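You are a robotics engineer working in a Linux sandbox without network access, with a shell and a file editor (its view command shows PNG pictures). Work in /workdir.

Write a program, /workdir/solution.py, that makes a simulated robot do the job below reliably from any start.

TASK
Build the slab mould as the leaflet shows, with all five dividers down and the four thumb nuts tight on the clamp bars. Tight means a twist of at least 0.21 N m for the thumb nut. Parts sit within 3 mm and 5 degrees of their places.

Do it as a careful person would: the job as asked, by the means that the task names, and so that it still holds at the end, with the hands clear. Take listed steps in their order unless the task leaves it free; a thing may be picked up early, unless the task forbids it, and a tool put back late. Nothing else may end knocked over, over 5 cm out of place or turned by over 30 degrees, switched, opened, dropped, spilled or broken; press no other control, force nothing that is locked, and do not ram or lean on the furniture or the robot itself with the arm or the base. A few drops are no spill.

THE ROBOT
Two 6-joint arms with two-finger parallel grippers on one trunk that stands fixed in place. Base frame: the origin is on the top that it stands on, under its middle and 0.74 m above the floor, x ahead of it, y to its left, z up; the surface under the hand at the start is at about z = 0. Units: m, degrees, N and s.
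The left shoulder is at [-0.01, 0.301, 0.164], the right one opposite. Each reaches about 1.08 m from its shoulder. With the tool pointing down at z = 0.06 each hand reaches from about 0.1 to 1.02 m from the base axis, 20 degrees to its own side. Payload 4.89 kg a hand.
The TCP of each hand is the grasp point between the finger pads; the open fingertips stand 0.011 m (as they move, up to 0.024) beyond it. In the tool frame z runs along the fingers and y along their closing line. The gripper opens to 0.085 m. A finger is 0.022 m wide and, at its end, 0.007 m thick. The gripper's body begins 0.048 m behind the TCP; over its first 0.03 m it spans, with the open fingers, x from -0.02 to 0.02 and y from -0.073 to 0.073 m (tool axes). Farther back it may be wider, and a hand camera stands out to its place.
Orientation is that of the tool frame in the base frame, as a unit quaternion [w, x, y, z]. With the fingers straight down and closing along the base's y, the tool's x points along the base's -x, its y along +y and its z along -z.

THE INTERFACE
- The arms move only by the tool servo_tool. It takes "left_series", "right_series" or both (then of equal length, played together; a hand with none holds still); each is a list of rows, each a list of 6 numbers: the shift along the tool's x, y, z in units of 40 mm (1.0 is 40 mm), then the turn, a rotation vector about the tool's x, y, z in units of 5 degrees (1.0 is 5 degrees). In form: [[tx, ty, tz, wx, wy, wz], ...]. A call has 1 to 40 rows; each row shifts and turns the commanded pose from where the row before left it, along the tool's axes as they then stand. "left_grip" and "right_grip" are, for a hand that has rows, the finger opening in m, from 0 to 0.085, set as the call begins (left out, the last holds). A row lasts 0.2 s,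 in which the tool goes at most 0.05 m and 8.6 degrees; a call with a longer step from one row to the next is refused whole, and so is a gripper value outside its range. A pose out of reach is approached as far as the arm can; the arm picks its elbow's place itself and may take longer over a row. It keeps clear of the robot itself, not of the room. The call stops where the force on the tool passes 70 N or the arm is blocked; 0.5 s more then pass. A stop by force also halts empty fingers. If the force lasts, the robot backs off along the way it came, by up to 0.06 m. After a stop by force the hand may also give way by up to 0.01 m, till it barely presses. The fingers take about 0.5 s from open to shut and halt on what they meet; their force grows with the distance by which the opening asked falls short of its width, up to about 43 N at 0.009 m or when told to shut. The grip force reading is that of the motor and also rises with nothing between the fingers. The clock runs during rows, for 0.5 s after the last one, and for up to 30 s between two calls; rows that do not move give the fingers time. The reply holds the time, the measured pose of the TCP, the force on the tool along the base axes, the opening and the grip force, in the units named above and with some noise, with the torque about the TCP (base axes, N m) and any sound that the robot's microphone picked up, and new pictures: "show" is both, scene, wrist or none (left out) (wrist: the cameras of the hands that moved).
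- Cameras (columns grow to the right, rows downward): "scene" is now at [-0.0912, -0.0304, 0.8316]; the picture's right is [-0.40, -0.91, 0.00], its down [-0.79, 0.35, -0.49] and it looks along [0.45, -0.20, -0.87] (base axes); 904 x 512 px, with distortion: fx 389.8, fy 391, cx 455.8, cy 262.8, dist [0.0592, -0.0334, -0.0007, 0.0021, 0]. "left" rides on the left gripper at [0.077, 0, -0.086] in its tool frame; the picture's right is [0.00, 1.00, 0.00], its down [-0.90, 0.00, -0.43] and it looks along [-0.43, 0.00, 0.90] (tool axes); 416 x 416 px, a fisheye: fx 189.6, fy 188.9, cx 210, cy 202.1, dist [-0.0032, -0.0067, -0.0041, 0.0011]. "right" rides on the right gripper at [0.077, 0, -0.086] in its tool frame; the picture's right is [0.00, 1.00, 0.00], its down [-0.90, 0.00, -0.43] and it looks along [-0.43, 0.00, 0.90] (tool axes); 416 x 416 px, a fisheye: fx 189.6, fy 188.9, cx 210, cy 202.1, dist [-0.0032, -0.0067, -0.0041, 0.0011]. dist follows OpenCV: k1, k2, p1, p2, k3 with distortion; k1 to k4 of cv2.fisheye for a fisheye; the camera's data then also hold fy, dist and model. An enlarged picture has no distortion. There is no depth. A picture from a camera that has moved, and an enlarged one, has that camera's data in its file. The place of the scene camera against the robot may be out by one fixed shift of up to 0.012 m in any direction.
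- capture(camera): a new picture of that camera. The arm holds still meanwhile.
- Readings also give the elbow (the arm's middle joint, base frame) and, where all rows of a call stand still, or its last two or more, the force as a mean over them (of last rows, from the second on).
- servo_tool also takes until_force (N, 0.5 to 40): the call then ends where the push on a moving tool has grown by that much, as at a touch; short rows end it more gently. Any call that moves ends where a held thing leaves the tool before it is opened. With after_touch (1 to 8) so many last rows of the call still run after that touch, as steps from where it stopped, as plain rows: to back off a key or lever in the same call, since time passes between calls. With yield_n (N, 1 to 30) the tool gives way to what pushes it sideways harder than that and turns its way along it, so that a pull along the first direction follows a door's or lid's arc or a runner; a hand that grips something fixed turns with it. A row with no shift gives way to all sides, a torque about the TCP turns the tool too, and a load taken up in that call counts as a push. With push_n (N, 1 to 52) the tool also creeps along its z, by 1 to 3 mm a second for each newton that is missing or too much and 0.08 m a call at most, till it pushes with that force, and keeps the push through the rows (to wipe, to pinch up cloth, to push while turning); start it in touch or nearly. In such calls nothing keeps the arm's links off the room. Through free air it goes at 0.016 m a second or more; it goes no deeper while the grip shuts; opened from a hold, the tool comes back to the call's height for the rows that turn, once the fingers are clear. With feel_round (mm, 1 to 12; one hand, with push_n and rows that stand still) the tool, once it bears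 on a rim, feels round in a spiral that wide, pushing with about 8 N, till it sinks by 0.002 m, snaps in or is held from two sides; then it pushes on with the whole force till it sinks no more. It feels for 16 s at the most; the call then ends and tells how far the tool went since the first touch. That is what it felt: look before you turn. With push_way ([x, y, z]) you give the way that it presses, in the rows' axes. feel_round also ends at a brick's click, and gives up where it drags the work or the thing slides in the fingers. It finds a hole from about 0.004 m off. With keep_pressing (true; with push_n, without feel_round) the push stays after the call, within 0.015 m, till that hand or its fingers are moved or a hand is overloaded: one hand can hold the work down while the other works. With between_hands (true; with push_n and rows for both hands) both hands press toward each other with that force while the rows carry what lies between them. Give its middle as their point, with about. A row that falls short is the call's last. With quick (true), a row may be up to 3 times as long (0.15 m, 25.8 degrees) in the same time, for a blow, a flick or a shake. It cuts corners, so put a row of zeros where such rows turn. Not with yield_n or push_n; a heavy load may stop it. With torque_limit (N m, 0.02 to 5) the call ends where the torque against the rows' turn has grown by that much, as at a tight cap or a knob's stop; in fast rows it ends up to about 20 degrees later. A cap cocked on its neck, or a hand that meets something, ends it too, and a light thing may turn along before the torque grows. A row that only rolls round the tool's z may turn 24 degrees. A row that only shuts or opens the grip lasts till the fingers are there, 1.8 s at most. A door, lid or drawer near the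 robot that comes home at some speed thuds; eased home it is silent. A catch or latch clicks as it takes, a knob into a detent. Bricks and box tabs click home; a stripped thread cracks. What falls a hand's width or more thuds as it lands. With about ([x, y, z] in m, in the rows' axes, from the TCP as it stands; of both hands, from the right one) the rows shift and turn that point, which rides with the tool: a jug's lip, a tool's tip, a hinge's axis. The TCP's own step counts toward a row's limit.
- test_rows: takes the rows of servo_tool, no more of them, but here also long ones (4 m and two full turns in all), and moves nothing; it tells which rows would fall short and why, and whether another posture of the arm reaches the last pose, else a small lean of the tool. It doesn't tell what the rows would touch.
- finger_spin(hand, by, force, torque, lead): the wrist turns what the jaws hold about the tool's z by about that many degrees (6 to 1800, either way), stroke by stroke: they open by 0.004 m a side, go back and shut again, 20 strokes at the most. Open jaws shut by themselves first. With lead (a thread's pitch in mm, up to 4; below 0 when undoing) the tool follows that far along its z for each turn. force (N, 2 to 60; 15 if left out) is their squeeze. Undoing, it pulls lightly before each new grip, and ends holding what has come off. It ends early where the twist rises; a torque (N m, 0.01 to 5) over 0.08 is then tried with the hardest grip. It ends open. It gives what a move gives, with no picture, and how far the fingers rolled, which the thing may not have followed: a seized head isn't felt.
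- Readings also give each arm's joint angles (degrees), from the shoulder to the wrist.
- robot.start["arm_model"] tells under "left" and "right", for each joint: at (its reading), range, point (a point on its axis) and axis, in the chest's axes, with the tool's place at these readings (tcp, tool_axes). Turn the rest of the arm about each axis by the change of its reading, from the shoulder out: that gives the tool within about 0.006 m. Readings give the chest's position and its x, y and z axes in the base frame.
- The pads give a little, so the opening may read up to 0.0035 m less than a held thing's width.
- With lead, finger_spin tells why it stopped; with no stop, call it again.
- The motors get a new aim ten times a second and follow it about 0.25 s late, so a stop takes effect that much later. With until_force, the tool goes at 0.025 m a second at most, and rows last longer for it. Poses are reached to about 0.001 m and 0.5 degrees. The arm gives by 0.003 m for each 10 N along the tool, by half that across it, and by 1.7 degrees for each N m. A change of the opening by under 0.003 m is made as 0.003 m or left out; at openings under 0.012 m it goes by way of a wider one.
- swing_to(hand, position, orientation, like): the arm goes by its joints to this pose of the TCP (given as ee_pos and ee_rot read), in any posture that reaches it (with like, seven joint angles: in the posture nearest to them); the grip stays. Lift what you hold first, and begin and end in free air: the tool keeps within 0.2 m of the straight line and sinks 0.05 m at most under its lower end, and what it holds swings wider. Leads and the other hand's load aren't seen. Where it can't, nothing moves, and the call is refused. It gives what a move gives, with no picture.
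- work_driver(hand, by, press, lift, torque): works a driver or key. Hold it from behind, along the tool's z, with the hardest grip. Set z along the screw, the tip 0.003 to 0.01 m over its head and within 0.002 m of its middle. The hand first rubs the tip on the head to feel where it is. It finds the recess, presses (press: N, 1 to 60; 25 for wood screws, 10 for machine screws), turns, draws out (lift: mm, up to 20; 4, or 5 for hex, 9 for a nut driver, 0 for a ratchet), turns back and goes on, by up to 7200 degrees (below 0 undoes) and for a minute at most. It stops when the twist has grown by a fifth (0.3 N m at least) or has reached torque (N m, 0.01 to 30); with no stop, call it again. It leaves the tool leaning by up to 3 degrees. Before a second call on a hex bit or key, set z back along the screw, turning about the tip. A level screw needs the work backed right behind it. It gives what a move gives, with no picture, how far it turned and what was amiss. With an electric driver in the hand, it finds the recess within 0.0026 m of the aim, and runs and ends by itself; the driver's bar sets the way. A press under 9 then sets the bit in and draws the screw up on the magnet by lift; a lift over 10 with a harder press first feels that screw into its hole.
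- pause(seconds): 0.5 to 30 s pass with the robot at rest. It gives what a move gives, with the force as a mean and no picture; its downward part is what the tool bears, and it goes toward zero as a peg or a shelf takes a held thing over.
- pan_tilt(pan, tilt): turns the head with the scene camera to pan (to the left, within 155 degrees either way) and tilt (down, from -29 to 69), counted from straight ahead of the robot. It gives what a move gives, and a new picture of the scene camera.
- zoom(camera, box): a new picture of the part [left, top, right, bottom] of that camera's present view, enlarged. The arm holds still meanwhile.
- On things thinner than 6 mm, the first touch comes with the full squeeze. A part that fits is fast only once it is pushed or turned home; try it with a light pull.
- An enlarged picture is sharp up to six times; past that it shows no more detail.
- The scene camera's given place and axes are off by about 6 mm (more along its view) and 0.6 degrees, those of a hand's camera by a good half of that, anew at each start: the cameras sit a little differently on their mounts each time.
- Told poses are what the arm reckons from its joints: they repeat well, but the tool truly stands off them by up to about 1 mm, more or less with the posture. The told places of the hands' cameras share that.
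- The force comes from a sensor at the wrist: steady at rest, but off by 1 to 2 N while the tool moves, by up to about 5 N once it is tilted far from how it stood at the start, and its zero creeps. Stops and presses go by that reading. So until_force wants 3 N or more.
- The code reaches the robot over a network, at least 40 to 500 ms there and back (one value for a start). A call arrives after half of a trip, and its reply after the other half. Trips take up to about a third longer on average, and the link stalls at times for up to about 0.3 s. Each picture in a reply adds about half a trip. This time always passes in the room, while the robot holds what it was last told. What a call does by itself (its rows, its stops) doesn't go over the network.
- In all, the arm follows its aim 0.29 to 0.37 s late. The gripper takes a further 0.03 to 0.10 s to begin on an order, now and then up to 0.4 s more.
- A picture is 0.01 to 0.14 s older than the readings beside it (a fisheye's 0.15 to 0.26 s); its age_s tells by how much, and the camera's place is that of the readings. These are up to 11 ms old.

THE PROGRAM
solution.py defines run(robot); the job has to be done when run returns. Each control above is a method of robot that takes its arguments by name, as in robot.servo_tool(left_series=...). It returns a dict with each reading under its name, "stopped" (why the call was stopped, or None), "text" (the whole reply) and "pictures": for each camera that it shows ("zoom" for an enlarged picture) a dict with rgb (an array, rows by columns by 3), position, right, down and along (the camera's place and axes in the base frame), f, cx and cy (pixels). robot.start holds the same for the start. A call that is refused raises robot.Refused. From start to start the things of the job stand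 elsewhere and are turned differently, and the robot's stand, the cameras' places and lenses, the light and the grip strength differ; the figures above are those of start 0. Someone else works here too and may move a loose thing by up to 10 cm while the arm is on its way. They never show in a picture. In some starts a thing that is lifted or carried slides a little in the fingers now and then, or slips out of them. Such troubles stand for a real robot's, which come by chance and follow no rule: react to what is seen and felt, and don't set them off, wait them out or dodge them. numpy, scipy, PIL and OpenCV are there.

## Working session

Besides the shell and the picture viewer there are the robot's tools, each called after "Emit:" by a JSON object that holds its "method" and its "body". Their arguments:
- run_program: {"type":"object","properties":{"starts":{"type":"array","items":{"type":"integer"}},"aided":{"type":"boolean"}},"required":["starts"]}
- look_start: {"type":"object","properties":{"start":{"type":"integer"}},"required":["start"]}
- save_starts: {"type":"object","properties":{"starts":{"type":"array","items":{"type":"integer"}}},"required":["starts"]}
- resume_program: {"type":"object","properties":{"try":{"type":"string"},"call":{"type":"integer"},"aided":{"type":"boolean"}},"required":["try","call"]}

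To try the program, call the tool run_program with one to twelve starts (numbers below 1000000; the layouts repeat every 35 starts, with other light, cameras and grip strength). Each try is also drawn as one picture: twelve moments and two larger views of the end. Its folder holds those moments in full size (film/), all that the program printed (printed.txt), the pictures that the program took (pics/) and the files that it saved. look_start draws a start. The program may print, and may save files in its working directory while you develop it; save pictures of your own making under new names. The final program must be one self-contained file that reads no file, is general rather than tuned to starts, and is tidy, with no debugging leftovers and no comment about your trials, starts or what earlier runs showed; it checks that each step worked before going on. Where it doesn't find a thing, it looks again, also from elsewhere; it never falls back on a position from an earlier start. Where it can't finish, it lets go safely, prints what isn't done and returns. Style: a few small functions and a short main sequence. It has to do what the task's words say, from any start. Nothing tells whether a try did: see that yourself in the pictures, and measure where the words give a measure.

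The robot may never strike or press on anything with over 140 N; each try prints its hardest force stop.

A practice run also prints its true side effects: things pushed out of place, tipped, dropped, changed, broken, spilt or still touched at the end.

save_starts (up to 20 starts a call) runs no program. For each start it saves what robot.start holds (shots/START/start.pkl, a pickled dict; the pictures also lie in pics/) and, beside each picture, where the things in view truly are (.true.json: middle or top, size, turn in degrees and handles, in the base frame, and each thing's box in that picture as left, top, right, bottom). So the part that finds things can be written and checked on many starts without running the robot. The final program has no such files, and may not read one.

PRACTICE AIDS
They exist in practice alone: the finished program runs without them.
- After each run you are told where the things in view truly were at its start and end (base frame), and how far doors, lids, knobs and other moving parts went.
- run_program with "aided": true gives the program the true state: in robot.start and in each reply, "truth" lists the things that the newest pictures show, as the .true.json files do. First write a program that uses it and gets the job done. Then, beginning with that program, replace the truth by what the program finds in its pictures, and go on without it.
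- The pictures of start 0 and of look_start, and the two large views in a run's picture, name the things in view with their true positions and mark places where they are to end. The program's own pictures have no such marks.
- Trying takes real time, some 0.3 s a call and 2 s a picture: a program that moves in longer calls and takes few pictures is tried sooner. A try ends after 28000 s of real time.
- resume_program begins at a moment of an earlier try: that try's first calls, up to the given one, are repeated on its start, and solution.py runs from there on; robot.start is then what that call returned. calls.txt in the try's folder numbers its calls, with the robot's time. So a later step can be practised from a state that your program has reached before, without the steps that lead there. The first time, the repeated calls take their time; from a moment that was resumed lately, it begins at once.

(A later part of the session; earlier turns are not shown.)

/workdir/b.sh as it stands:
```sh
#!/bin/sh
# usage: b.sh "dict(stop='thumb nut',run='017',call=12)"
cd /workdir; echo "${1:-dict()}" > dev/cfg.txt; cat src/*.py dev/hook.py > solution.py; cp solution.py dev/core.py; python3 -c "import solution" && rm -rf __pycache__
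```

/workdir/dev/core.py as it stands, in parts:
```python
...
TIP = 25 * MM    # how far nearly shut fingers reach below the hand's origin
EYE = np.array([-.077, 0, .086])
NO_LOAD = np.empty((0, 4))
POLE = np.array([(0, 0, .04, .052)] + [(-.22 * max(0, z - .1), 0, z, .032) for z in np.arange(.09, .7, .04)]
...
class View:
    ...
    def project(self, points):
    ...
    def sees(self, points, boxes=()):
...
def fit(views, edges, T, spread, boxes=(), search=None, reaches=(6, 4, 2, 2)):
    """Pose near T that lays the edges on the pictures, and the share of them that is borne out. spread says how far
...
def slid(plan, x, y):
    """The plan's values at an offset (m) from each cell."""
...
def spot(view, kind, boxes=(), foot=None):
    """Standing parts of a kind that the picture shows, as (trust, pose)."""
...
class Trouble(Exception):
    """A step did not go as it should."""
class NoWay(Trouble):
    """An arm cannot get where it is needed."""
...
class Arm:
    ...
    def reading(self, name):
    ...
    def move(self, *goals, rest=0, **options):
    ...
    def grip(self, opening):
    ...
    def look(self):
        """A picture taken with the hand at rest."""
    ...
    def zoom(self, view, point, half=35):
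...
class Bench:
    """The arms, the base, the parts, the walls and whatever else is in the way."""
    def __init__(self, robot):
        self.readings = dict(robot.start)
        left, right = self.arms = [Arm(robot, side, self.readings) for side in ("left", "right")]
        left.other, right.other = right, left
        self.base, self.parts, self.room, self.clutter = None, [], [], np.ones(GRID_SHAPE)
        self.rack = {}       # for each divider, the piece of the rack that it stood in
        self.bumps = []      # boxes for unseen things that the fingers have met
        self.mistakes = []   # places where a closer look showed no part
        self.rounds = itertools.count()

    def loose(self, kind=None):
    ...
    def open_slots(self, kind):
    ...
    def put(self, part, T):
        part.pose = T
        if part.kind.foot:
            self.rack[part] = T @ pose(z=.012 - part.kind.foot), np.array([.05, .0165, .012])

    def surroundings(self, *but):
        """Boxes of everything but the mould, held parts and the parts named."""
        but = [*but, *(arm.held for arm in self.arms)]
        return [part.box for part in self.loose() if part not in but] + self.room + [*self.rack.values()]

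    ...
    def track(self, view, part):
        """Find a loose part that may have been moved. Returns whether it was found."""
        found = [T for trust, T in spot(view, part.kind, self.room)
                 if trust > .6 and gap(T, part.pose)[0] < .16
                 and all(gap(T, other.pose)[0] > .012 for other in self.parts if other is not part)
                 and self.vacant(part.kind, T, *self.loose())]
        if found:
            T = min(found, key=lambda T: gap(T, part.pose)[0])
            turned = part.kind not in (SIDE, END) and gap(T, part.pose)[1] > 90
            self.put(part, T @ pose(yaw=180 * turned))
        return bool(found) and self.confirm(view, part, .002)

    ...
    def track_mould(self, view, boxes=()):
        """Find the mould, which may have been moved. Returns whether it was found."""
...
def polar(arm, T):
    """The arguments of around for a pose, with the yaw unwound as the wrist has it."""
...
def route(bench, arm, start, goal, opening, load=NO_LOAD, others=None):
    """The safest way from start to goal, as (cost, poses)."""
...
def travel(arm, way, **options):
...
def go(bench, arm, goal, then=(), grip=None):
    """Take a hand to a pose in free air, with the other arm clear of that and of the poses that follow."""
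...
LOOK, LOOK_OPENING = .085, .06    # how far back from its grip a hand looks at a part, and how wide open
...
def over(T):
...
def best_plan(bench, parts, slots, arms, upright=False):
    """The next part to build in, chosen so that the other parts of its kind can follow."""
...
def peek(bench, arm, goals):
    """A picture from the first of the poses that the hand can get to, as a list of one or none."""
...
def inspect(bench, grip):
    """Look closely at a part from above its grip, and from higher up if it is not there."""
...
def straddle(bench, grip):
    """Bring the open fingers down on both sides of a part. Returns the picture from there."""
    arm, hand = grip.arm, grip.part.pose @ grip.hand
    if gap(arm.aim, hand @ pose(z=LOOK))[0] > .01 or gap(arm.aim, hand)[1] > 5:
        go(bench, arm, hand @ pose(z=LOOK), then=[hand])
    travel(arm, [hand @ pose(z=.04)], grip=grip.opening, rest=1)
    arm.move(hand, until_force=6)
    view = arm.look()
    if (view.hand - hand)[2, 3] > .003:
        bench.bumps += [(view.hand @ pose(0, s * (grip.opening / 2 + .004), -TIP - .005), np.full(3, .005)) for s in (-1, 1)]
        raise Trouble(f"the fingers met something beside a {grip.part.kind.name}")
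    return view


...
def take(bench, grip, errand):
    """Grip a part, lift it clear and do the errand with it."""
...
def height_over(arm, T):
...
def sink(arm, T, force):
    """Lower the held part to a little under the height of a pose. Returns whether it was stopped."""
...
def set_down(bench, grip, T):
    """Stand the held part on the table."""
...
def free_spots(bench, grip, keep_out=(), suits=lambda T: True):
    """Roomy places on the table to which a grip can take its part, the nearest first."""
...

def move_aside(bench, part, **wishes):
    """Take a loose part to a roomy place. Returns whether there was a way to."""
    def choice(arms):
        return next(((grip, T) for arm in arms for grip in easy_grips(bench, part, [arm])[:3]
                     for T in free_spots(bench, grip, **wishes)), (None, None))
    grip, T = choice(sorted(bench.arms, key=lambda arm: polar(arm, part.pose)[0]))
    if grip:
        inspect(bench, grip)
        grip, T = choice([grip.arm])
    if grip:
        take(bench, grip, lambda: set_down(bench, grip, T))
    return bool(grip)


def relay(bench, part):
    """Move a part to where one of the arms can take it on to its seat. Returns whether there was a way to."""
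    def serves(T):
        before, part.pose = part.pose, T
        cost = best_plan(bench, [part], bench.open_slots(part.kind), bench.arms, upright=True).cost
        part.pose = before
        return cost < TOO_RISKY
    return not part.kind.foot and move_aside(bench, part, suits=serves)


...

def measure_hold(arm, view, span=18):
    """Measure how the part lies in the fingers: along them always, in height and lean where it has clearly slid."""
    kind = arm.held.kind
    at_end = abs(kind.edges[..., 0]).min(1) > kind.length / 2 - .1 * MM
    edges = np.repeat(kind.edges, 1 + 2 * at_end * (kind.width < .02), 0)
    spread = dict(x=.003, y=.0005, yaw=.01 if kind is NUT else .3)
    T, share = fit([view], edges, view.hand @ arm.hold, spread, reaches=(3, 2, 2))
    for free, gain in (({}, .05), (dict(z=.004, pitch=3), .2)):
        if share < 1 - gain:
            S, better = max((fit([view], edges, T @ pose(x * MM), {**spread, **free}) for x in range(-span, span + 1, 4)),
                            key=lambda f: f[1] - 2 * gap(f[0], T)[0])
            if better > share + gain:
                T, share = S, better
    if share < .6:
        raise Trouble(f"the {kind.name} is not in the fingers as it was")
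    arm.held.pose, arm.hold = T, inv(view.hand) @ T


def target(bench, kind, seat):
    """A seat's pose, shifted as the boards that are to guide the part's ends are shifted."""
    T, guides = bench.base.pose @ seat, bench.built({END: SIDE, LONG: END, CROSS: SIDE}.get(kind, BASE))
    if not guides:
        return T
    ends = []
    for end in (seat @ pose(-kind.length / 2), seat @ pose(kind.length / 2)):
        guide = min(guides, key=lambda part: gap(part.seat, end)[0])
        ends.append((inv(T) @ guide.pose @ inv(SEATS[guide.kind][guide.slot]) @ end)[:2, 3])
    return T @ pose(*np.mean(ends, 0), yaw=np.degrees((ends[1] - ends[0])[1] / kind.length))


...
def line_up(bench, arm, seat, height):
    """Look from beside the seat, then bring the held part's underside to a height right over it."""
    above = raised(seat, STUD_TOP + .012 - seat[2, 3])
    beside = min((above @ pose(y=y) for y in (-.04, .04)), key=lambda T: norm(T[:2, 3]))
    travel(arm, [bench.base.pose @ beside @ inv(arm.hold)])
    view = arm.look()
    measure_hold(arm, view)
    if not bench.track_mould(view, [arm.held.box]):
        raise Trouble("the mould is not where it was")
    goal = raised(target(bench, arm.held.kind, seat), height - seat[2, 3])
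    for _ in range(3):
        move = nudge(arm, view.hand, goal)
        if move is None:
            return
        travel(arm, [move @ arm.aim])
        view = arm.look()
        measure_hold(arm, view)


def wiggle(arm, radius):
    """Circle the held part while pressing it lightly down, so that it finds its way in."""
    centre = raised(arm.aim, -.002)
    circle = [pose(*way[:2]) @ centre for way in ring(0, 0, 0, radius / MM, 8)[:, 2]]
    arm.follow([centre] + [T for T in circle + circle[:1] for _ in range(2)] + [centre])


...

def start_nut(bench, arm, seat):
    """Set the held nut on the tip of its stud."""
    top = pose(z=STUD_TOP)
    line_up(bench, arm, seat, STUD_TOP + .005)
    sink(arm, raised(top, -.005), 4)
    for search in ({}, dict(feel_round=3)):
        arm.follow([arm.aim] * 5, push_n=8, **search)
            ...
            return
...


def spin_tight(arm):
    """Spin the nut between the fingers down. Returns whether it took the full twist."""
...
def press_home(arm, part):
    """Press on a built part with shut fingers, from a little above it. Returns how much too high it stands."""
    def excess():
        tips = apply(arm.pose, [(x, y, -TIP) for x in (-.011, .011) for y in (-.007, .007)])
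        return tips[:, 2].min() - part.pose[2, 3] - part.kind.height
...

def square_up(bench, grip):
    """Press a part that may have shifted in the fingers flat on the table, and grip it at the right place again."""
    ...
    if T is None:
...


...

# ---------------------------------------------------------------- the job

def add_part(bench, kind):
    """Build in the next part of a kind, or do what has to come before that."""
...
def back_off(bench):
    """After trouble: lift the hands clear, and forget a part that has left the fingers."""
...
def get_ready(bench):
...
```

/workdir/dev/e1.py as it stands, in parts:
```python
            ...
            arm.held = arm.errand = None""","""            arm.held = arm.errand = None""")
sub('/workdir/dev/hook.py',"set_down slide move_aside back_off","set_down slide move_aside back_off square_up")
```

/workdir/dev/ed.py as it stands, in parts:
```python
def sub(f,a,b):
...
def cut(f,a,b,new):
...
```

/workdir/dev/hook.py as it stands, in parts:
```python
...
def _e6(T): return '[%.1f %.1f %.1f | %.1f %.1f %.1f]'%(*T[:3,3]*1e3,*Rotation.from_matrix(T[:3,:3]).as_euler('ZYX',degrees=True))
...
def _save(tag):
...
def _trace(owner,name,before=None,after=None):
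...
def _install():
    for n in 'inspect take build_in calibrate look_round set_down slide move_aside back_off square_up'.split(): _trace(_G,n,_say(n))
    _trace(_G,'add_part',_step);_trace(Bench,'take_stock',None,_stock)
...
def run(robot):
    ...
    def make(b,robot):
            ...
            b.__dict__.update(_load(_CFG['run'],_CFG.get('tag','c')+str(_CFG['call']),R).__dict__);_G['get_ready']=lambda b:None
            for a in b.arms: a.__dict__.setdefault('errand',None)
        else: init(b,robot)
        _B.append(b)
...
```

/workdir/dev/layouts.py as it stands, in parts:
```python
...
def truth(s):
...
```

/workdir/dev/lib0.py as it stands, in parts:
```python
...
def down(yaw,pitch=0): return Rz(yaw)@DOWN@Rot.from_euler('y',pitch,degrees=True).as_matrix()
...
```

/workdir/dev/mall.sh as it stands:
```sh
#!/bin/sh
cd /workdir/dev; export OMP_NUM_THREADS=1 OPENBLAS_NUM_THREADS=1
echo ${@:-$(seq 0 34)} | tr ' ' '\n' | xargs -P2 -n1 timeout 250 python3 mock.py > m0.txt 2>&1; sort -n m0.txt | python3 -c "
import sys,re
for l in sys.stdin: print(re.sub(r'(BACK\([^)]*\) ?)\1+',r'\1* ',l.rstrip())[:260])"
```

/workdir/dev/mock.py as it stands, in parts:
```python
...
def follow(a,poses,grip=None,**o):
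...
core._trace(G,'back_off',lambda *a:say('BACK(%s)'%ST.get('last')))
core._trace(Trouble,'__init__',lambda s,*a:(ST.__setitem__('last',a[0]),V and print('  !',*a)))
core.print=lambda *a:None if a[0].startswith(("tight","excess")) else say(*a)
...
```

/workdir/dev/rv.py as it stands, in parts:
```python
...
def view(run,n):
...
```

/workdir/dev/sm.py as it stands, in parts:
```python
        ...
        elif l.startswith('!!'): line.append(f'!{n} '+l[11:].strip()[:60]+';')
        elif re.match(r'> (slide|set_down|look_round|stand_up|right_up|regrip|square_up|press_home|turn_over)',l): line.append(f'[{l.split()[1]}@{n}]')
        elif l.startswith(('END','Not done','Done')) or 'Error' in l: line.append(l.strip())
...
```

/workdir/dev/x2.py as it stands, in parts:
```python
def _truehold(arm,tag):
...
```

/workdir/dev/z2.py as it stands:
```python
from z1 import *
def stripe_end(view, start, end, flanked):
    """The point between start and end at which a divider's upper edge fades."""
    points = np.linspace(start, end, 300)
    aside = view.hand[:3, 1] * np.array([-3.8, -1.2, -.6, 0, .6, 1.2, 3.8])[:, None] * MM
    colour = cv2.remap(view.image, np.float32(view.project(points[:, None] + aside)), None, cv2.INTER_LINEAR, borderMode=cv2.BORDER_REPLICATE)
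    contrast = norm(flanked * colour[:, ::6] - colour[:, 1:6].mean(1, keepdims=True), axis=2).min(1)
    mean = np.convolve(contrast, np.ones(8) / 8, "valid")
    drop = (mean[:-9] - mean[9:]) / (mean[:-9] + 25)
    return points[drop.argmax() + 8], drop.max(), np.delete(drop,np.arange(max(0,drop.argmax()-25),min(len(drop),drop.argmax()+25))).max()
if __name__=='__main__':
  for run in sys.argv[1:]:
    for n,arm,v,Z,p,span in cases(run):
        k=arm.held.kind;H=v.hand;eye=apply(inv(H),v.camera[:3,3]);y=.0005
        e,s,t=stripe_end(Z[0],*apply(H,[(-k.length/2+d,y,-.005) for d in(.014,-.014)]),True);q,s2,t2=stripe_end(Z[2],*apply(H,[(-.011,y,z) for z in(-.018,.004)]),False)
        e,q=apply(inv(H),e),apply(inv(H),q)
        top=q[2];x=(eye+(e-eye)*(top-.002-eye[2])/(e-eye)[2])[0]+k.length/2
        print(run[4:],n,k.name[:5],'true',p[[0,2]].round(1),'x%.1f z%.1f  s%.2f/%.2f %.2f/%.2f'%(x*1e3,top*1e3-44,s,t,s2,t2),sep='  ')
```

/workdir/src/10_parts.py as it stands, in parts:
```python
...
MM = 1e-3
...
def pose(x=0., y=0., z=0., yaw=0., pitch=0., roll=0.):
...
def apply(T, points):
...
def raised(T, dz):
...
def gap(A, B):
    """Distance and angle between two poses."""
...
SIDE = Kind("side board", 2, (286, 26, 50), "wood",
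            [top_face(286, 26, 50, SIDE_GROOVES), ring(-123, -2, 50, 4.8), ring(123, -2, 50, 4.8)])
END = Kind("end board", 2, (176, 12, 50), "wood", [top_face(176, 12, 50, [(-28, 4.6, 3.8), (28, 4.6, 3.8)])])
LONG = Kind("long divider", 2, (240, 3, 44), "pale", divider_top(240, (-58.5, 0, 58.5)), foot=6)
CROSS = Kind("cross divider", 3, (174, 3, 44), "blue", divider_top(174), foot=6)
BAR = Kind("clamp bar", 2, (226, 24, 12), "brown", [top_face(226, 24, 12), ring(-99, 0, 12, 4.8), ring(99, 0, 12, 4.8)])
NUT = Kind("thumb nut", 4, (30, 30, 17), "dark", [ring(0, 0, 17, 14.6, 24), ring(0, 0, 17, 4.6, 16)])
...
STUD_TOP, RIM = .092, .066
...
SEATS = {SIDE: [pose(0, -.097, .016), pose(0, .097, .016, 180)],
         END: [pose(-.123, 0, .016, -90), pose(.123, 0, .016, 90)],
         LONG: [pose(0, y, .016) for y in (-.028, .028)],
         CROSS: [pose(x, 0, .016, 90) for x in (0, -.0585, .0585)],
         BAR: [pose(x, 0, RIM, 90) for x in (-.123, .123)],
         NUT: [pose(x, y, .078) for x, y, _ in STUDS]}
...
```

```bash
cd /workdir/dev; python3 - <<'E'
from ed import *
cut('50','def measure_hold','def target','''def stripe_end(view, start, end, flanked):
    """The point between start and end at which a divider's upper edge fades, and how sharply it does."""
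    points = np.linspace(start, end, 300)
    aside = np.outer([-3.8, -1.3, -1, 0, 1, 1.3, 3.8], view.hand[:3, 1] * MM)
    colour = cv2.remap(view.image, np.float32(view.project(points[:, None] + aside)), None, cv2.INTER_LINEAR,
                       borderMode=cv2.BORDER_REPLICATE)
    colour = cv2.blur(colour, (1, 7))
    middle = colour[:, 1:6].mean(1)
    contrast = norm(flanked * colour[:, ::6] - middle[:, None], axis=2).min(1)
    drop = np.minimum(contrast[:-8] - contrast[8:], norm(middle[:-8] - middle[8:], axis=1)) / (contrast[:-8] + 40)
    return points[drop.argmax() + 4], drop.max()


def held_divider(arm, view):
    """A held divider's pose: its height from where it passes between the pads, the rest from its near end."""
    kind = arm.held.kind
    T, share = fit([view], kind.edges, view.hand @ arm.hold, dict(y=.0005, yaw=.1), reaches=(2, 2))
    end = np.array([-np.sign(arm.hold[0, 0]) * kind.length / 2, 0, kind.height])
    a, b = apply(inv(view.hand) @ T, [end, end * [0, 0, 1]])
    pad, up = apply(view.hand, a + (b - a) * (-PAD - a[0]) / (b - a)[0]), view.hand[:3, 2]
    found, _ = stripe_end(arm.zoom(view, pad), pad - .015 * up, pad + .004 * up, False)
    if norm(found - pad) > .002:
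        T = pose(*found - pad) @ T
    corner, out = apply(T, end - [0, 0, .002]), T[:3, 0] * np.sign(end[0])
    if view.sees([corner])[0]:
        found, sharpness = stripe_end(arm.zoom(view, corner), corner - .014 * out, corner + .014 * out, True)
        T = pose(*(found - corner) * (sharpness > .2)) @ T
    return T, max(share, .6)


def held_solid(arm, view):
    """A held board's, bar's or nut's pose; its height and lean are changed only where it has clearly slid."""
    kind, T = arm.held.kind, view.hand @ arm.hold
    at_end = abs(kind.edges[..., 0]).min(1) > kind.length / 2 - .1 * MM
    edges = np.repeat(kind.edges, 1 + 2 * at_end * (kind is END), 0)
    spread = dict(x=.003, y=.0005, yaw=.01 if kind is NUT else .3)
    best, share = fit([view], edges, T, spread, reaches=(3, 2, 2))
    for free, gain in ((dict(z=.004), .08), (dict(z=.004, pitch=3), .15)):
        if share < 1 - gain:
            S, better = max((fit([view], edges, T @ pose(x * MM, 0, z * MM), {**spread, **free})
                             for x in (0, -4, 4) for z in (0, -5, -10)), key=lambda f: f[1] - 2 * gap(f[0], T)[0])
            if better > share + gain:
                best, share = S, better
    return best, share


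def measure_hold(arm, view):
    T, share = (held_divider if arm.held.kind.foot else held_solid)(arm, view)
    if share < .6:
        raise Trouble(f"the {arm.held.kind.name} is not in the fingers as it was")
    arm.held.pose, arm.hold = T, inv(view.hand) @ T


''')
sub('15','EYE = np.array([-.077, 0, .086])\n','PAD = 9.4 * MM    # half the width of a finger\'s pad\nEYE = np.array([-.077, 0, .086])    # the camera in the hand\'s frame\n')
sub('50','''        view = arm.look()
        measure_hold(arm, view)


def wiggle''','''        view = arm.look()


def wiggle''')
sub('50','STUD_TOP + .012 - seat','STUD_TOP + .016 - seat')
cut('50','def wiggle','def start_nut','''def wiggle(arm, radius, drift=0.):
    """Circle the held part while pressing it lightly down, so that it finds its way in. The circle's middle lies
    off by the drift along the part."""
    centre = pose(*(arm.aim @ arm.hold)[:2, 0] * drift) @ arm.aim
    turns = np.linspace(0, 1, 24)
    circle = [pose(radius * np.cos(8 * s), radius * np.sin(8 * s), -.002 * s - .0005) @ centre for s in turns]
    arm.follow(circle + [raised(centre, z) for z in (-.0025, -.003)] + [raised(centre, -.004)] * 4)


def lower_in(bench, arm, seat):
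    """Lower the held part into its grooves or over its studs, till it goes no further."""
    kind = arm.held.kind
    grooved = kind not in (SIDE, BAR)
    entry = pose(z=RIM if grooved else STUD_TOP)
    line_up(bench, arm, seat, entry[2, 3] + .005)
    weight, moment = arm.reading("mean force")[2], arm.reading("moment")
    stopped = sink(arm, entry, 6)
    for radius in (.0015, .003, None):
        if not stopped and arm.reading("mean force")[2] < weight + 1.2:
            break
        if not radius:
            raise Trouble(f"a {kind.name} does not find its way in")
        free_end = (arm.reading("moment") - moment) @ (arm.aim @ arm.hold)[:3, 1]
        wiggle(arm, radius, radius * grooved * np.sign(free_end) * (abs(free_end) > .1))
        stopped = arm.follow([arm.aim] * 2)
    for force, slack in ((7, .0025), (12, .0025), (18, .012)):
        sink(arm, seat, force)
        if height_over(arm, seat) < slack:
            return
        wiggle(arm, .0015)
    raise Trouble(f"a {kind.name} does not go down")


''')
cut('50','def square_up','# ---------------------------------------------------------------- the job','''def secure(bench, plan, hand):
    """Tighten a part if it is a nut, then feel whether it is down."""
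    arm, part = plan.grip.arm, plan.grip.part
    if gap(arm.aim, hand)[0] > .01:
        go(bench, arm, hand @ pose(z=LOOK), then=[hand], grip=plan.opening)
    if part.kind is NUT:
        travel(arm, [raised(hand, .003)], until_force=8)
    tight = part.kind is not NUT or spin_tight(arm)
    travel(arm, [raised(arm.aim if part.kind is NUT else hand, .035)])
    excess = press_home(arm, part)
    arm.errand = None
    if not (tight and abs(excess) < .0025):
        bench.lose(part)
        raise Trouble(f"a {part.kind.name} does not sit as it should")
    travel(arm, [raised(arm.aim, .01), raised(arm.aim, .01) @ pose(z=LOOK - .03)], grip=LOOK_OPENING)
    bench.track_mould(arm.look())


def build_in(bench, plan):
    """Take the held part to its seat and see that it sits there."""
    arm, part = plan.grip.arm, plan.grip.part
    seat = SEATS[part.kind][plan.slot] @ pose(yaw=plan.turn)
    hands = [bench.base.pose @ seat @ pose(yaw=turn) @ inv(arm.hold) for turn in ((0, -50, -100, -150) if part.kind is NUT else (0,))]
    go(bench, arm, bench.base.pose @ over(seat) @ inv(arm.hold), then=hands)
    arm.errand = lambda: put_aside(bench, plan.grip)
    (start_nut if part.kind is NUT else lower_in)(bench, arm, seat)
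    part.slot, part.seat, part.pose = plan.slot, seat, bench.base.pose @ seat
    arm.grip(plan.opening)
    hand = arm.aim
    arm.held, arm.errand = None, lambda: secure(bench, plan, hand)
    arm.errand()


''')
sub('50','''def move_aside(''','''def put_aside(bench, grip):
    """Stand a part that may have shifted in the fingers on the table, to be gripped afresh."""
    grip.arm.hold, grip.part.pose = grip.hold, grip.arm.aim @ pose(z=-LOOK) @ grip.hold
    T = next(free_spots(bench, grip._replace(hand=inv(grip.hold))), None)
    if T is None:
        raise NoWay(f"no room to put a {grip.part.kind.name} down")
    set_down(bench, grip, T)


def move_aside(''')
sub('50','(x, y, -TIP) for x in','(x, y, .0013 - TIP) for x in')
sub('50','return not part.kind.foot and move_aside','return move_aside')
sub('35','''        if part.kind.foot:
''','''        if part.kind.foot and T[2, 3] > .003:
''')
sub('35','spot(view, part.kind, self.room)','spot(view, part.kind, self.room, part.pose[2, 3])')
sub('35','''    def surroundings(''','''    def lose(self, part):
        """Note that it is no longer known how a part lies."""
        part.slot = part.seat = None
        self.parts.remove(part)
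        self.lost.append(part)

    def surroundings(''')
sub('35','''        self.rack = {} ''','''        self.lost = []       # parts that have fallen, at their last known poses
        self.rack = {} ''')
sub('/workdir/dev/hook.py',"a.__dict__.setdefault('errand',None)","a.__dict__.setdefault('errand',None)\n            b.__dict__.setdefault('lost',[])")
sub('/workdir/dev/hook.py',"back_off square_up","back_off put_aside wiggle recover hand_over")
sub('/workdir/dev/sm.py',"stand_up|right_up|regrip|square_up|press_home|turn_over","put_aside|wiggle|recover|hand_over")
sub('/workdir/dev/hook.py',"    _trace(Trouble,","    _trace(_G,'press_home',None,lambda r,*a:print('excess %.1f'%(r*1e3)));_trace(_G,'spin_tight',None,lambda r,*a:print('tight',r))\n    _trace(Trouble,")
E
cat > x3.py <<'E'
exec(open('/workdir/dev/x2.py').read().split('def _zooms')[0],_G)
_trace(_G,'measure_hold',None,lambda r,a,*v:_truehold(a,None))
def _views(b,arm,P):
    r,bearing,*_=polar(arm,P);out=[]
    for dx,dy in((.06,0),(0,.07),(-.06,0),(0,-.07)):
        out+=peek(b,arm,[pose(P[0,3]+dx,P[1,3]+dy,z,bearing-20*arm.linkage.sign+tw)@pose(.06) for z in(.24,.3) for tw in(0,60,-60,120,-120)])
    return out
def _drop(b,plan,rng):
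    arm,part=plan.grip.arm,plan.grip.part;k=part.kind
    seat=SEATS[k][plan.slot]@pose(yaw=plan.turn);goal=b.base.pose@over(seat)@inv(arm.hold)
    way=route(b,arm,arm.aim,goal,arm.opening,arm.load)[1];H=way[min(len(way)-1,int(rng.uniform(.1,1.25)*len(way)))]
    go(b,arm,H);v=arm.look()
    if not k.foot:
        _truehold(arm,None)
        for x in ((0,) if k is NUT else (-k.length/2+.012,-.02)): arm.zoom(v,apply(v.hand,(x,0,arm.hold[2,3]+k.height)))
    arm.move(H@pose(roll=rng.choice([-1,1])*rng.uniform(3,10)));arm.grip(.06);arm.held=arm.errand=None
    part.pose=H@arm.hold;b.lose(part);n=arm.robot.n;_save('d%d'%n)
    print('DROP',k.name,n,_e6(part.pose));_views(b,arm,part.pose);print('DROPEND',arm.robot.n)
def _run(robot):
    b=Bench(robot);get_ready(b);seed=int(abs(b.base.pose[0,3])*1e5);rng=np.random.default_rng(seed)
    late=b.base.pose[1,3]<-.15
    todo=[(SIDE,0),(SIDE,0),(END,0),(END,0),(LONG,0),(NUT,1),(LONG,1),(NUT,1),(CROSS,1),(BAR,1),(CROSS,1),(NUT,1)] if late else [(SIDE,0),(NUT,1),(END,1),(SIDE,1),(LONG,1),(CROSS,1),(BAR,1),(END,1),(NUT,1),(LONG,1)]
    for k,d in todo:
        try:
            if not d: add_part(b,k);continue
            plan=best_plan(b,b.loose(k),b.open_slots(k)[:len(b.loose(k))],b.arms);inspect(b,plan.grip);plan=best_plan(b,[plan.grip.part],[plan.slot],[plan.grip.arm])
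            if plan.grip.cost<4: take(b,plan.grip,lambda:_drop(b,plan,rng))
        except Trouble: back_off(b)
E
cd ..; ./b.sh "dict(code='x3.py')"; sed -i 's/^core.print=.*/core.print=say/' dev/mock.py; dev/mall.sh 13 1 3 6; cd dev; python3 -c "
from layouts import truth
print([(s,*[t for t in truth(s) if 'base' in t['name']][0]['centre'][:2]) for s in range(35)])"
```

```text
1 OK  cpu37 rows820 SLIDEr0.2 [0, 60] -30 SETr0.7 nut
3 OK  cpu9 rows862 TOUCHr0 TOUCHr0 SETr5.2 bar
6 OK  cpu24 rows879 SLIDEl0.2 [30, 20] 15 SETr0.6 nut SETl0.8 nut
13 OK  cpu6 rows782 bR1.8
[(0, 0.321, -0.245), (1, 0.303, -0.258), (2, 0.306, -0.048), (3, 0.268, -0.013), (4, 0.29, -0.397), (5, 0.264, -0.279), (6, 0.3, -0.175), (7, 0.315, -0.152), (8, 0.313, -0.433), (9, 0.328, -0.359), (10, 0.319, -0.456), (11, 0.298, -0.068), (12, 0.224, -0.083), (13, 0.284, -0.059), (14, 0.291, -0.177), (15, 0.264, -0.157), (16, 0.343, -0.338), (17, 0.312, -0.042), (18, 0.339, -0.459), (19, 0.329, -0.06), (20, 0.251, -0.358), (21, 0.283, -0.174), (22, 0.31, -0.061), (23, 0.333, -0.304), (24, 0.265, -0.128), (25, 0.289, -0.064), (26, 0.259, -0.466), (27, 0.365, -0.348), (28, 0.248, -0.056), (29, 0.293, -0.024), (30, 0.256, -0.048), (31, 0.28, -0.243), (32, 0.286, -0.451), (33, 0.306, -0.049), (34, 0.279, -0.28)]
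```

```bash
cd /workdir && wc -l src/*.py dev/x3.py dev/hook.py && cat src/10_parts.py src/15_body.py
```

```text
  139 src/10_parts.py
  106 src/15_body.py
  169 src/20_fit.py
  104 src/25_find.py
  101 src/30_arm.py
  150 src/35_bench.py
  202 src/40_plan.py
   58 src/45_look.py
  461 src/50_job.py
   28 dev/x3.py
  114 dev/hook.py
 1632 total
"""Build the slab mould: side boards, end boards, dividers, clamp bars, thumb nuts.

Lengths are in metres and angles in degrees. A pose is a 4 x 4 matrix in the robot's base frame. A part's own
frame lies in the middle of its underside, x along it and z up. A hand's frame is its tool frame turned so that
z points up when the fingers point down; its camera then sits on the -x side.
"""
import itertools
from collections import namedtuple
from functools import cached_property

import cv2
import numpy as np
from numpy.linalg import inv, norm
from scipy.ndimage import distance_transform_edt
from scipy.optimize import linear_sum_assignment
from scipy.spatial.transform import Rotation

MM = 1e-3


# ---------------------------------------------------------------- poses

def pose(x=0., y=0., z=0., yaw=0., pitch=0., roll=0.):
    (ca, cb, cc), (sa, sb, sc) = np.cos(np.radians([yaw, pitch, roll])), np.sin(np.radians([yaw, pitch, roll]))
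    return np.array([[ca * cb, ca * sb * sc - sa * cc, ca * sb * cc + sa * sc, x],
                     [sa * cb, sa * sb * sc + ca * cc, sa * sb * cc - ca * sc, y],
                     [-sb, cb * sc, cb * cc, z],
                     [0., 0., 0., 1.]])


def frame(axes, origin):
    T = np.eye(4)
    T[:3, :3], T[:3, 3] = axes, origin
    return T


def apply(T, points):
    return np.asarray(points) @ T[:3, :3].T + T[:3, 3]


def raised(T, dz):
    return pose(z=dz) @ T


def yaw_of(T):
    return np.degrees(np.arctan2(T[1, 0], T[0, 0]))


def tilt_of(T):
    return np.degrees(np.arccos(np.clip(T[2, 2], -1, 1)))


def wrap(angle, period=360):
    return (angle + period / 2) % period - period / 2


def gap(A, B):
    """Distance and angle between two poses."""
    return norm(A[:3, 3] - B[:3, 3]), np.degrees(Rotation.from_matrix(A[:3, :3].T @ B[:3, :3]).magnitude())


# ---------------------------------------------------------------- the parts

def strokes(corners, step=7, closed=True):
    """A polygon (mm) cut into short strokes of five points each (m)."""
    corners, out = np.array(corners, float), []
    for a, b in zip(corners, np.roll(corners, -1, 0) if closed else corners[1:]):
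        n = max(1, round(norm(b - a) / step))
        out += [a + (b - a) * ((i + np.linspace(.2, .8, 5)) / n)[:, None] for i in range(n)]
    return np.array(out) * MM


def ring(x, y, z, radius, count=12):
    turn = (np.arange(count)[:, None] + np.linspace(.2, .8, 5)) * 2 * np.pi / count
    return np.stack([x + radius * np.cos(turn), y + radius * np.sin(turn), z + 0 * turn], -1) * MM


def top_face(length, width, z, grooves=()):
    """Outline of a top face with grooves (x, width, depth) in its +y side."""
    x, y = length / 2, width / 2
    corners = [(x, -y, z), (-x, -y, z), (-x, 0, z), (-x, y, z)]
    for at, wide, deep in grooves:
        a, b = at - wide / 2, at + wide / 2
        corners += [(a, y, z), (a, y - deep, z), (b, y - deep, z), (b, y, z)]
    return strokes(corners + [(x, y, z), (x, 0, z)])


def divider_top(length, slots=()):
    """The upper edge of a divider, whose corners are chamfered."""
    stops = [2 - length / 2, *(x + side for x in slots for side in (-4.3, 4.3)), length / 2 - 2]
    return ([strokes([(a, y, 44), (b, y, 44)], closed=False) for a, b in zip(stops[::2], stops[1::2]) for y in (-1.5, 1.5)]
            + [strokes([(x, -1.5, 42), (x, 1.5, 42)], 1.5, closed=False) for x in (-length / 2, length / 2)])


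class Kind:
    """A kind of part: how many there are, their size, their tint and the edges by which they are known."""

    def __init__(self, name, count, size, tint, edges, foot=0):
        self.name, self.count, self.tint, self.edges = name, count, tint, np.concatenate(edges)
        self.size, self.foot = np.array(size) * MM, foot * MM
        self.length, self.width, self.height = self.size

    def box(self, T):
        return T @ pose(z=self.height / 2), self.size / 2


SIDE_GROOVES = [(-123, 13.6, 4.8), (-58.5, 4.6, 3.8), (0, 4.6, 3.8), (58.5, 4.6, 3.8), (123, 13.6, 4.8)]
BASE = Kind("base", 1, (300, 232, 16), "pale", [top_face(299.3, 231.3, 16)])
SIDE = Kind("side board", 2, (286, 26, 50), "wood",
            [top_face(286, 26, 50, SIDE_GROOVES), ring(-123, -2, 50, 4.8), ring(123, -2, 50, 4.8)])
END = Kind("end board", 2, (176, 12, 50), "wood", [top_face(176, 12, 50, [(-28, 4.6, 3.8), (28, 4.6, 3.8)])])
LONG = Kind("long divider", 2, (240, 3, 44), "pale", divider_top(240, (-58.5, 0, 58.5)), foot=6)
CROSS = Kind("cross divider", 3, (174, 3, 44), "blue", divider_top(174), foot=6)
BAR = Kind("clamp bar", 2, (226, 24, 12), "brown", [top_face(226, 24, 12), ring(-99, 0, 12, 4.8), ring(99, 0, 12, 4.8)])
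NUT = Kind("thumb nut", 4, (30, 30, 17), "dark", [ring(0, 0, 17, 14.6, 24), ring(0, 0, 17, 4.6, 16)])
ORDER = (SIDE, END, LONG, CROSS, BAR, NUT)

STUD_TOP, RIM = .092, .066
LEAD, TWIST = 1.25, .3    # the studs' pitch in mm, and the N m to which the nuts are tightened
STUDS = np.array([(x, y, 0.) for x in (-.123, .123) for y in (-.099, .099)])
SEATS = {SIDE: [pose(0, -.097, .016), pose(0, .097, .016, 180)],
         END: [pose(-.123, 0, .016, -90), pose(.123, 0, .016, 90)],
         LONG: [pose(0, y, .016) for y in (-.028, .028)],
         CROSS: [pose(x, 0, .016, 90) for x in (0, -.0585, .0585)],
         BAR: [pose(x, 0, RIM, 90) for x in (-.123, .123)],
         NUT: [pose(x, y, .078) for x, y, _ in STUDS]}


class Part:
    def __init__(self, kind, T):
        self.kind, self.pose = kind, T
        self.slot = None    # which of its kind's seats it has taken
        self.seat = None    # its pose on the base, once it is built in

    @property
    def box(self):
        return self.kind.box(self.pose)


# ---------------------------------------------------------------- the robot's body as balls

TIP = 25 * MM    # how far nearly shut fingers reach below the hand's origin
PAD = 9.4 * MM    # half the width of a finger's pad
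EYE = np.array([-.077, 0, .086])    # the camera in the hand's frame
NO_LOAD = np.empty((0, 4))
POLE = np.array([(0, 0, .04, .052)] + [(-.22 * max(0, z - .1), 0, z, .032) for z in np.arange(.09, .7, .04)]
                + [(-.1, 0, .82, .1)])


def hand_balls(opening):
    """Balls (x, y, z, radius) that fill the gripper, in the hand's frame; the last two are its camera."""
    w, up = opening / 2 / MM, 12 * (opening / .085) ** 2.5
    finger = [(x, w + 3.5, up - 20.5, 4.5) for x in (-7, 0, 7)]
    finger += [(x, w + 6.5, up + z, 7.5) for x in (-5, 5) for z in (-12, 0, 12)]
    finger += [(x, y, z, 13) for x in (-6, 6) for y, z in ((w + 20, up + 27), (w / 2 + 36, 50), (w / 5 + 49, 71))]
    finger += [(x, w * .7 + 7, 40, 14) for x in (-9, 9)]
    rest = [(0, 0, 76, 36), (0, 0, 110, 46), (0, 0, 150, 46), (0, 0, 195, 48), (0, 0, 242, 58),
            (-83, 0, 104, 22), (-55, 0, 125, 22)]
    return np.array([(x, s * y, z, r) for s in (-1, 1) for x, y, z, r in finger] + rest) * MM


def part_balls(kind, margin=.005):
    """Balls that fill a part and a margin round it, in its own frame."""
    r = max(kind.width / 2, .008)
    xs = np.linspace(-1, 1, 1 + int(kind.length / .032) * 2) * (kind.length / 2 - r)
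    zs = (.008, kind.height - .008) if kind.height > .02 else (kind.height / 2,)
    return np.array([(x, 0, z, r + margin) for x in xs for z in zs])


def carried(T, balls):
    """Balls of a moving frame at each of its poses."""
    T = np.asarray(T)
    centres = balls[:, :3] @ np.swapaxes(T[..., :3, :3], -1, -2) + T[..., None, :3, 3]
    return np.concatenate([centres, balls[:, 3:] + 0 * centres[..., :1]], -1)


def ball_overlap(a, b):
    """How deep two sets of balls cut into each other, for each pose."""
    square = (a[..., None, :3] ** 2).sum(-1) + (b[..., None, :, :3] ** 2).sum(-1)
    apart = np.sqrt(abs(square - 2 * a[..., :3] @ np.swapaxes(b[..., :3], -1, -2)))
    return (a[..., None, 3] + b[..., None, :, 3] - apart).max((-1, -2))


def box_overlap(balls, boxes):
    """How deep balls cut into boxes (pose, half size), for each pose."""
    deepest = np.full(len(balls), -1.)
    low, high = (balls[..., :3] - balls[..., 3:]).min(0), (balls[..., :3] + balls[..., 3:]).max(0)
    for T, half in boxes:
        extent = abs(T[:3, :3]) @ half + .05
        near = balls[:, ((low < T[:3, 3] + extent) & (high > T[:3, 3] - extent)).all(1)]
        out = abs((near[..., :3] - T[:3, 3]) @ T[:3, :3]) - half
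        apart = np.sqrt((np.maximum(out, 0) ** 2).sum(-1)) + np.minimum(out.max(-1), 0)
        deepest = np.maximum(deepest, (near[..., 3] - apart).max(-1, initial=-1))
    return deepest


class Linkage:
    """Where an arm's links are for given poses of its hand, with the elbow up."""

    def __init__(self, shoulder):
        self.shoulder, self.sign = shoulder, -np.sign(shoulder[1])
        self.column = np.array([(*shoulder - [0, 0, drop], .086) for drop in (0, .05, .1, .15)])

    def heading(self, hands):
        wrist = hands[..., :3, 3] + .242 * hands[..., :3, 2] - self.shoulder
        aside = np.arcsin(np.minimum(1, .127 / norm(wrist[..., :2], axis=-1)))
        return np.degrees(np.arctan2(wrist[..., 1], wrist[..., 0]) - self.sign * aside)

    def twist(self, hands):
        """How far the hand is turned against the arm."""
        return wrap(np.degrees(np.arctan2(hands[..., 1, 0], hands[..., 0, 0])) - self.heading(hands))

    def links(self, hands):
        """Balls of the wrist, of the forearm and of the upper arm, and how far each pose is out of range."""
        turn = np.radians(self.heading(hands))
        ahead = np.stack([np.cos(turn), np.sin(turn), 0 * turn], 1)
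        aside = self.sign * np.cross([0, 0, 1], ahead)
        wrist = hands[:, :3, 3] + .242 * hands[:, :3, 2]
        pin = self.sign * np.cross(aside, hands[:, :3, 2])
        pin /= norm(pin, axis=1)[:, None] + 1e-9
        corner = wrist - .1 * pin
        end = corner - .127 * aside
        span = norm(end - self.shoulder, axis=1)
        rise = (np.arctan2(end[:, 2] - self.shoulder[2], ((end - self.shoulder) * ahead).sum(1))
                + np.arccos(np.clip((.425 ** 2 + span ** 2 - .392 ** 2) / (.85 * span), -1, 1)))
        upper = ahead * np.cos(rise)[:, None] + np.outer(np.sin(rise), [0, 0, 1])
        elbow, top = self.shoulder + .425 * upper, self.shoulder + .137 * aside
        roll = np.degrees(np.arccos(np.clip((pin * hands[:, :3, 0]).sum(1), -1, 1)))
        excess = np.max([span - .808, .125 - span, .165 - norm((wrist - self.shoulder)[:, :2], axis=1),
                         (roll - 168) * 2 * MM], 0)
        groups = ([(wrist - .05 * pin, .05), (corner, .058), (corner - .045 * aside, .058), (end + .04 * aside, .058)],
                  [(end + (elbow - end) * s, .062 + .015 * s) for s in np.linspace(0, 1, 7)],
                  [(top + upper * s, .088) for s in (0, .03, .06, .1, .15, .22, .32, .425)])
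        return *[np.stack([np.c_[c, r + 0 * span] for c, r in group], 1) for group in groups], excess

    def balls(self, hands, opening, load=NO_LOAD):
        """The balls of load, hand and arm at each pose, and how far the arm there is in its own way."""
        hands = np.asarray(hands)
        wrist, forearm, upper, excess = self.links(hands)
        outer = np.concatenate([carried(hands, np.r_[load, hand_balls(opening)]), wrist], 1)
        every = np.concatenate([outer, forearm, upper], 1)
        return every, np.max([excess, ball_overlap(outer, upper) + .008, ball_overlap(outer, self.column) + .008,
                              ball_overlap(every, POLE) + .005], 0)
```

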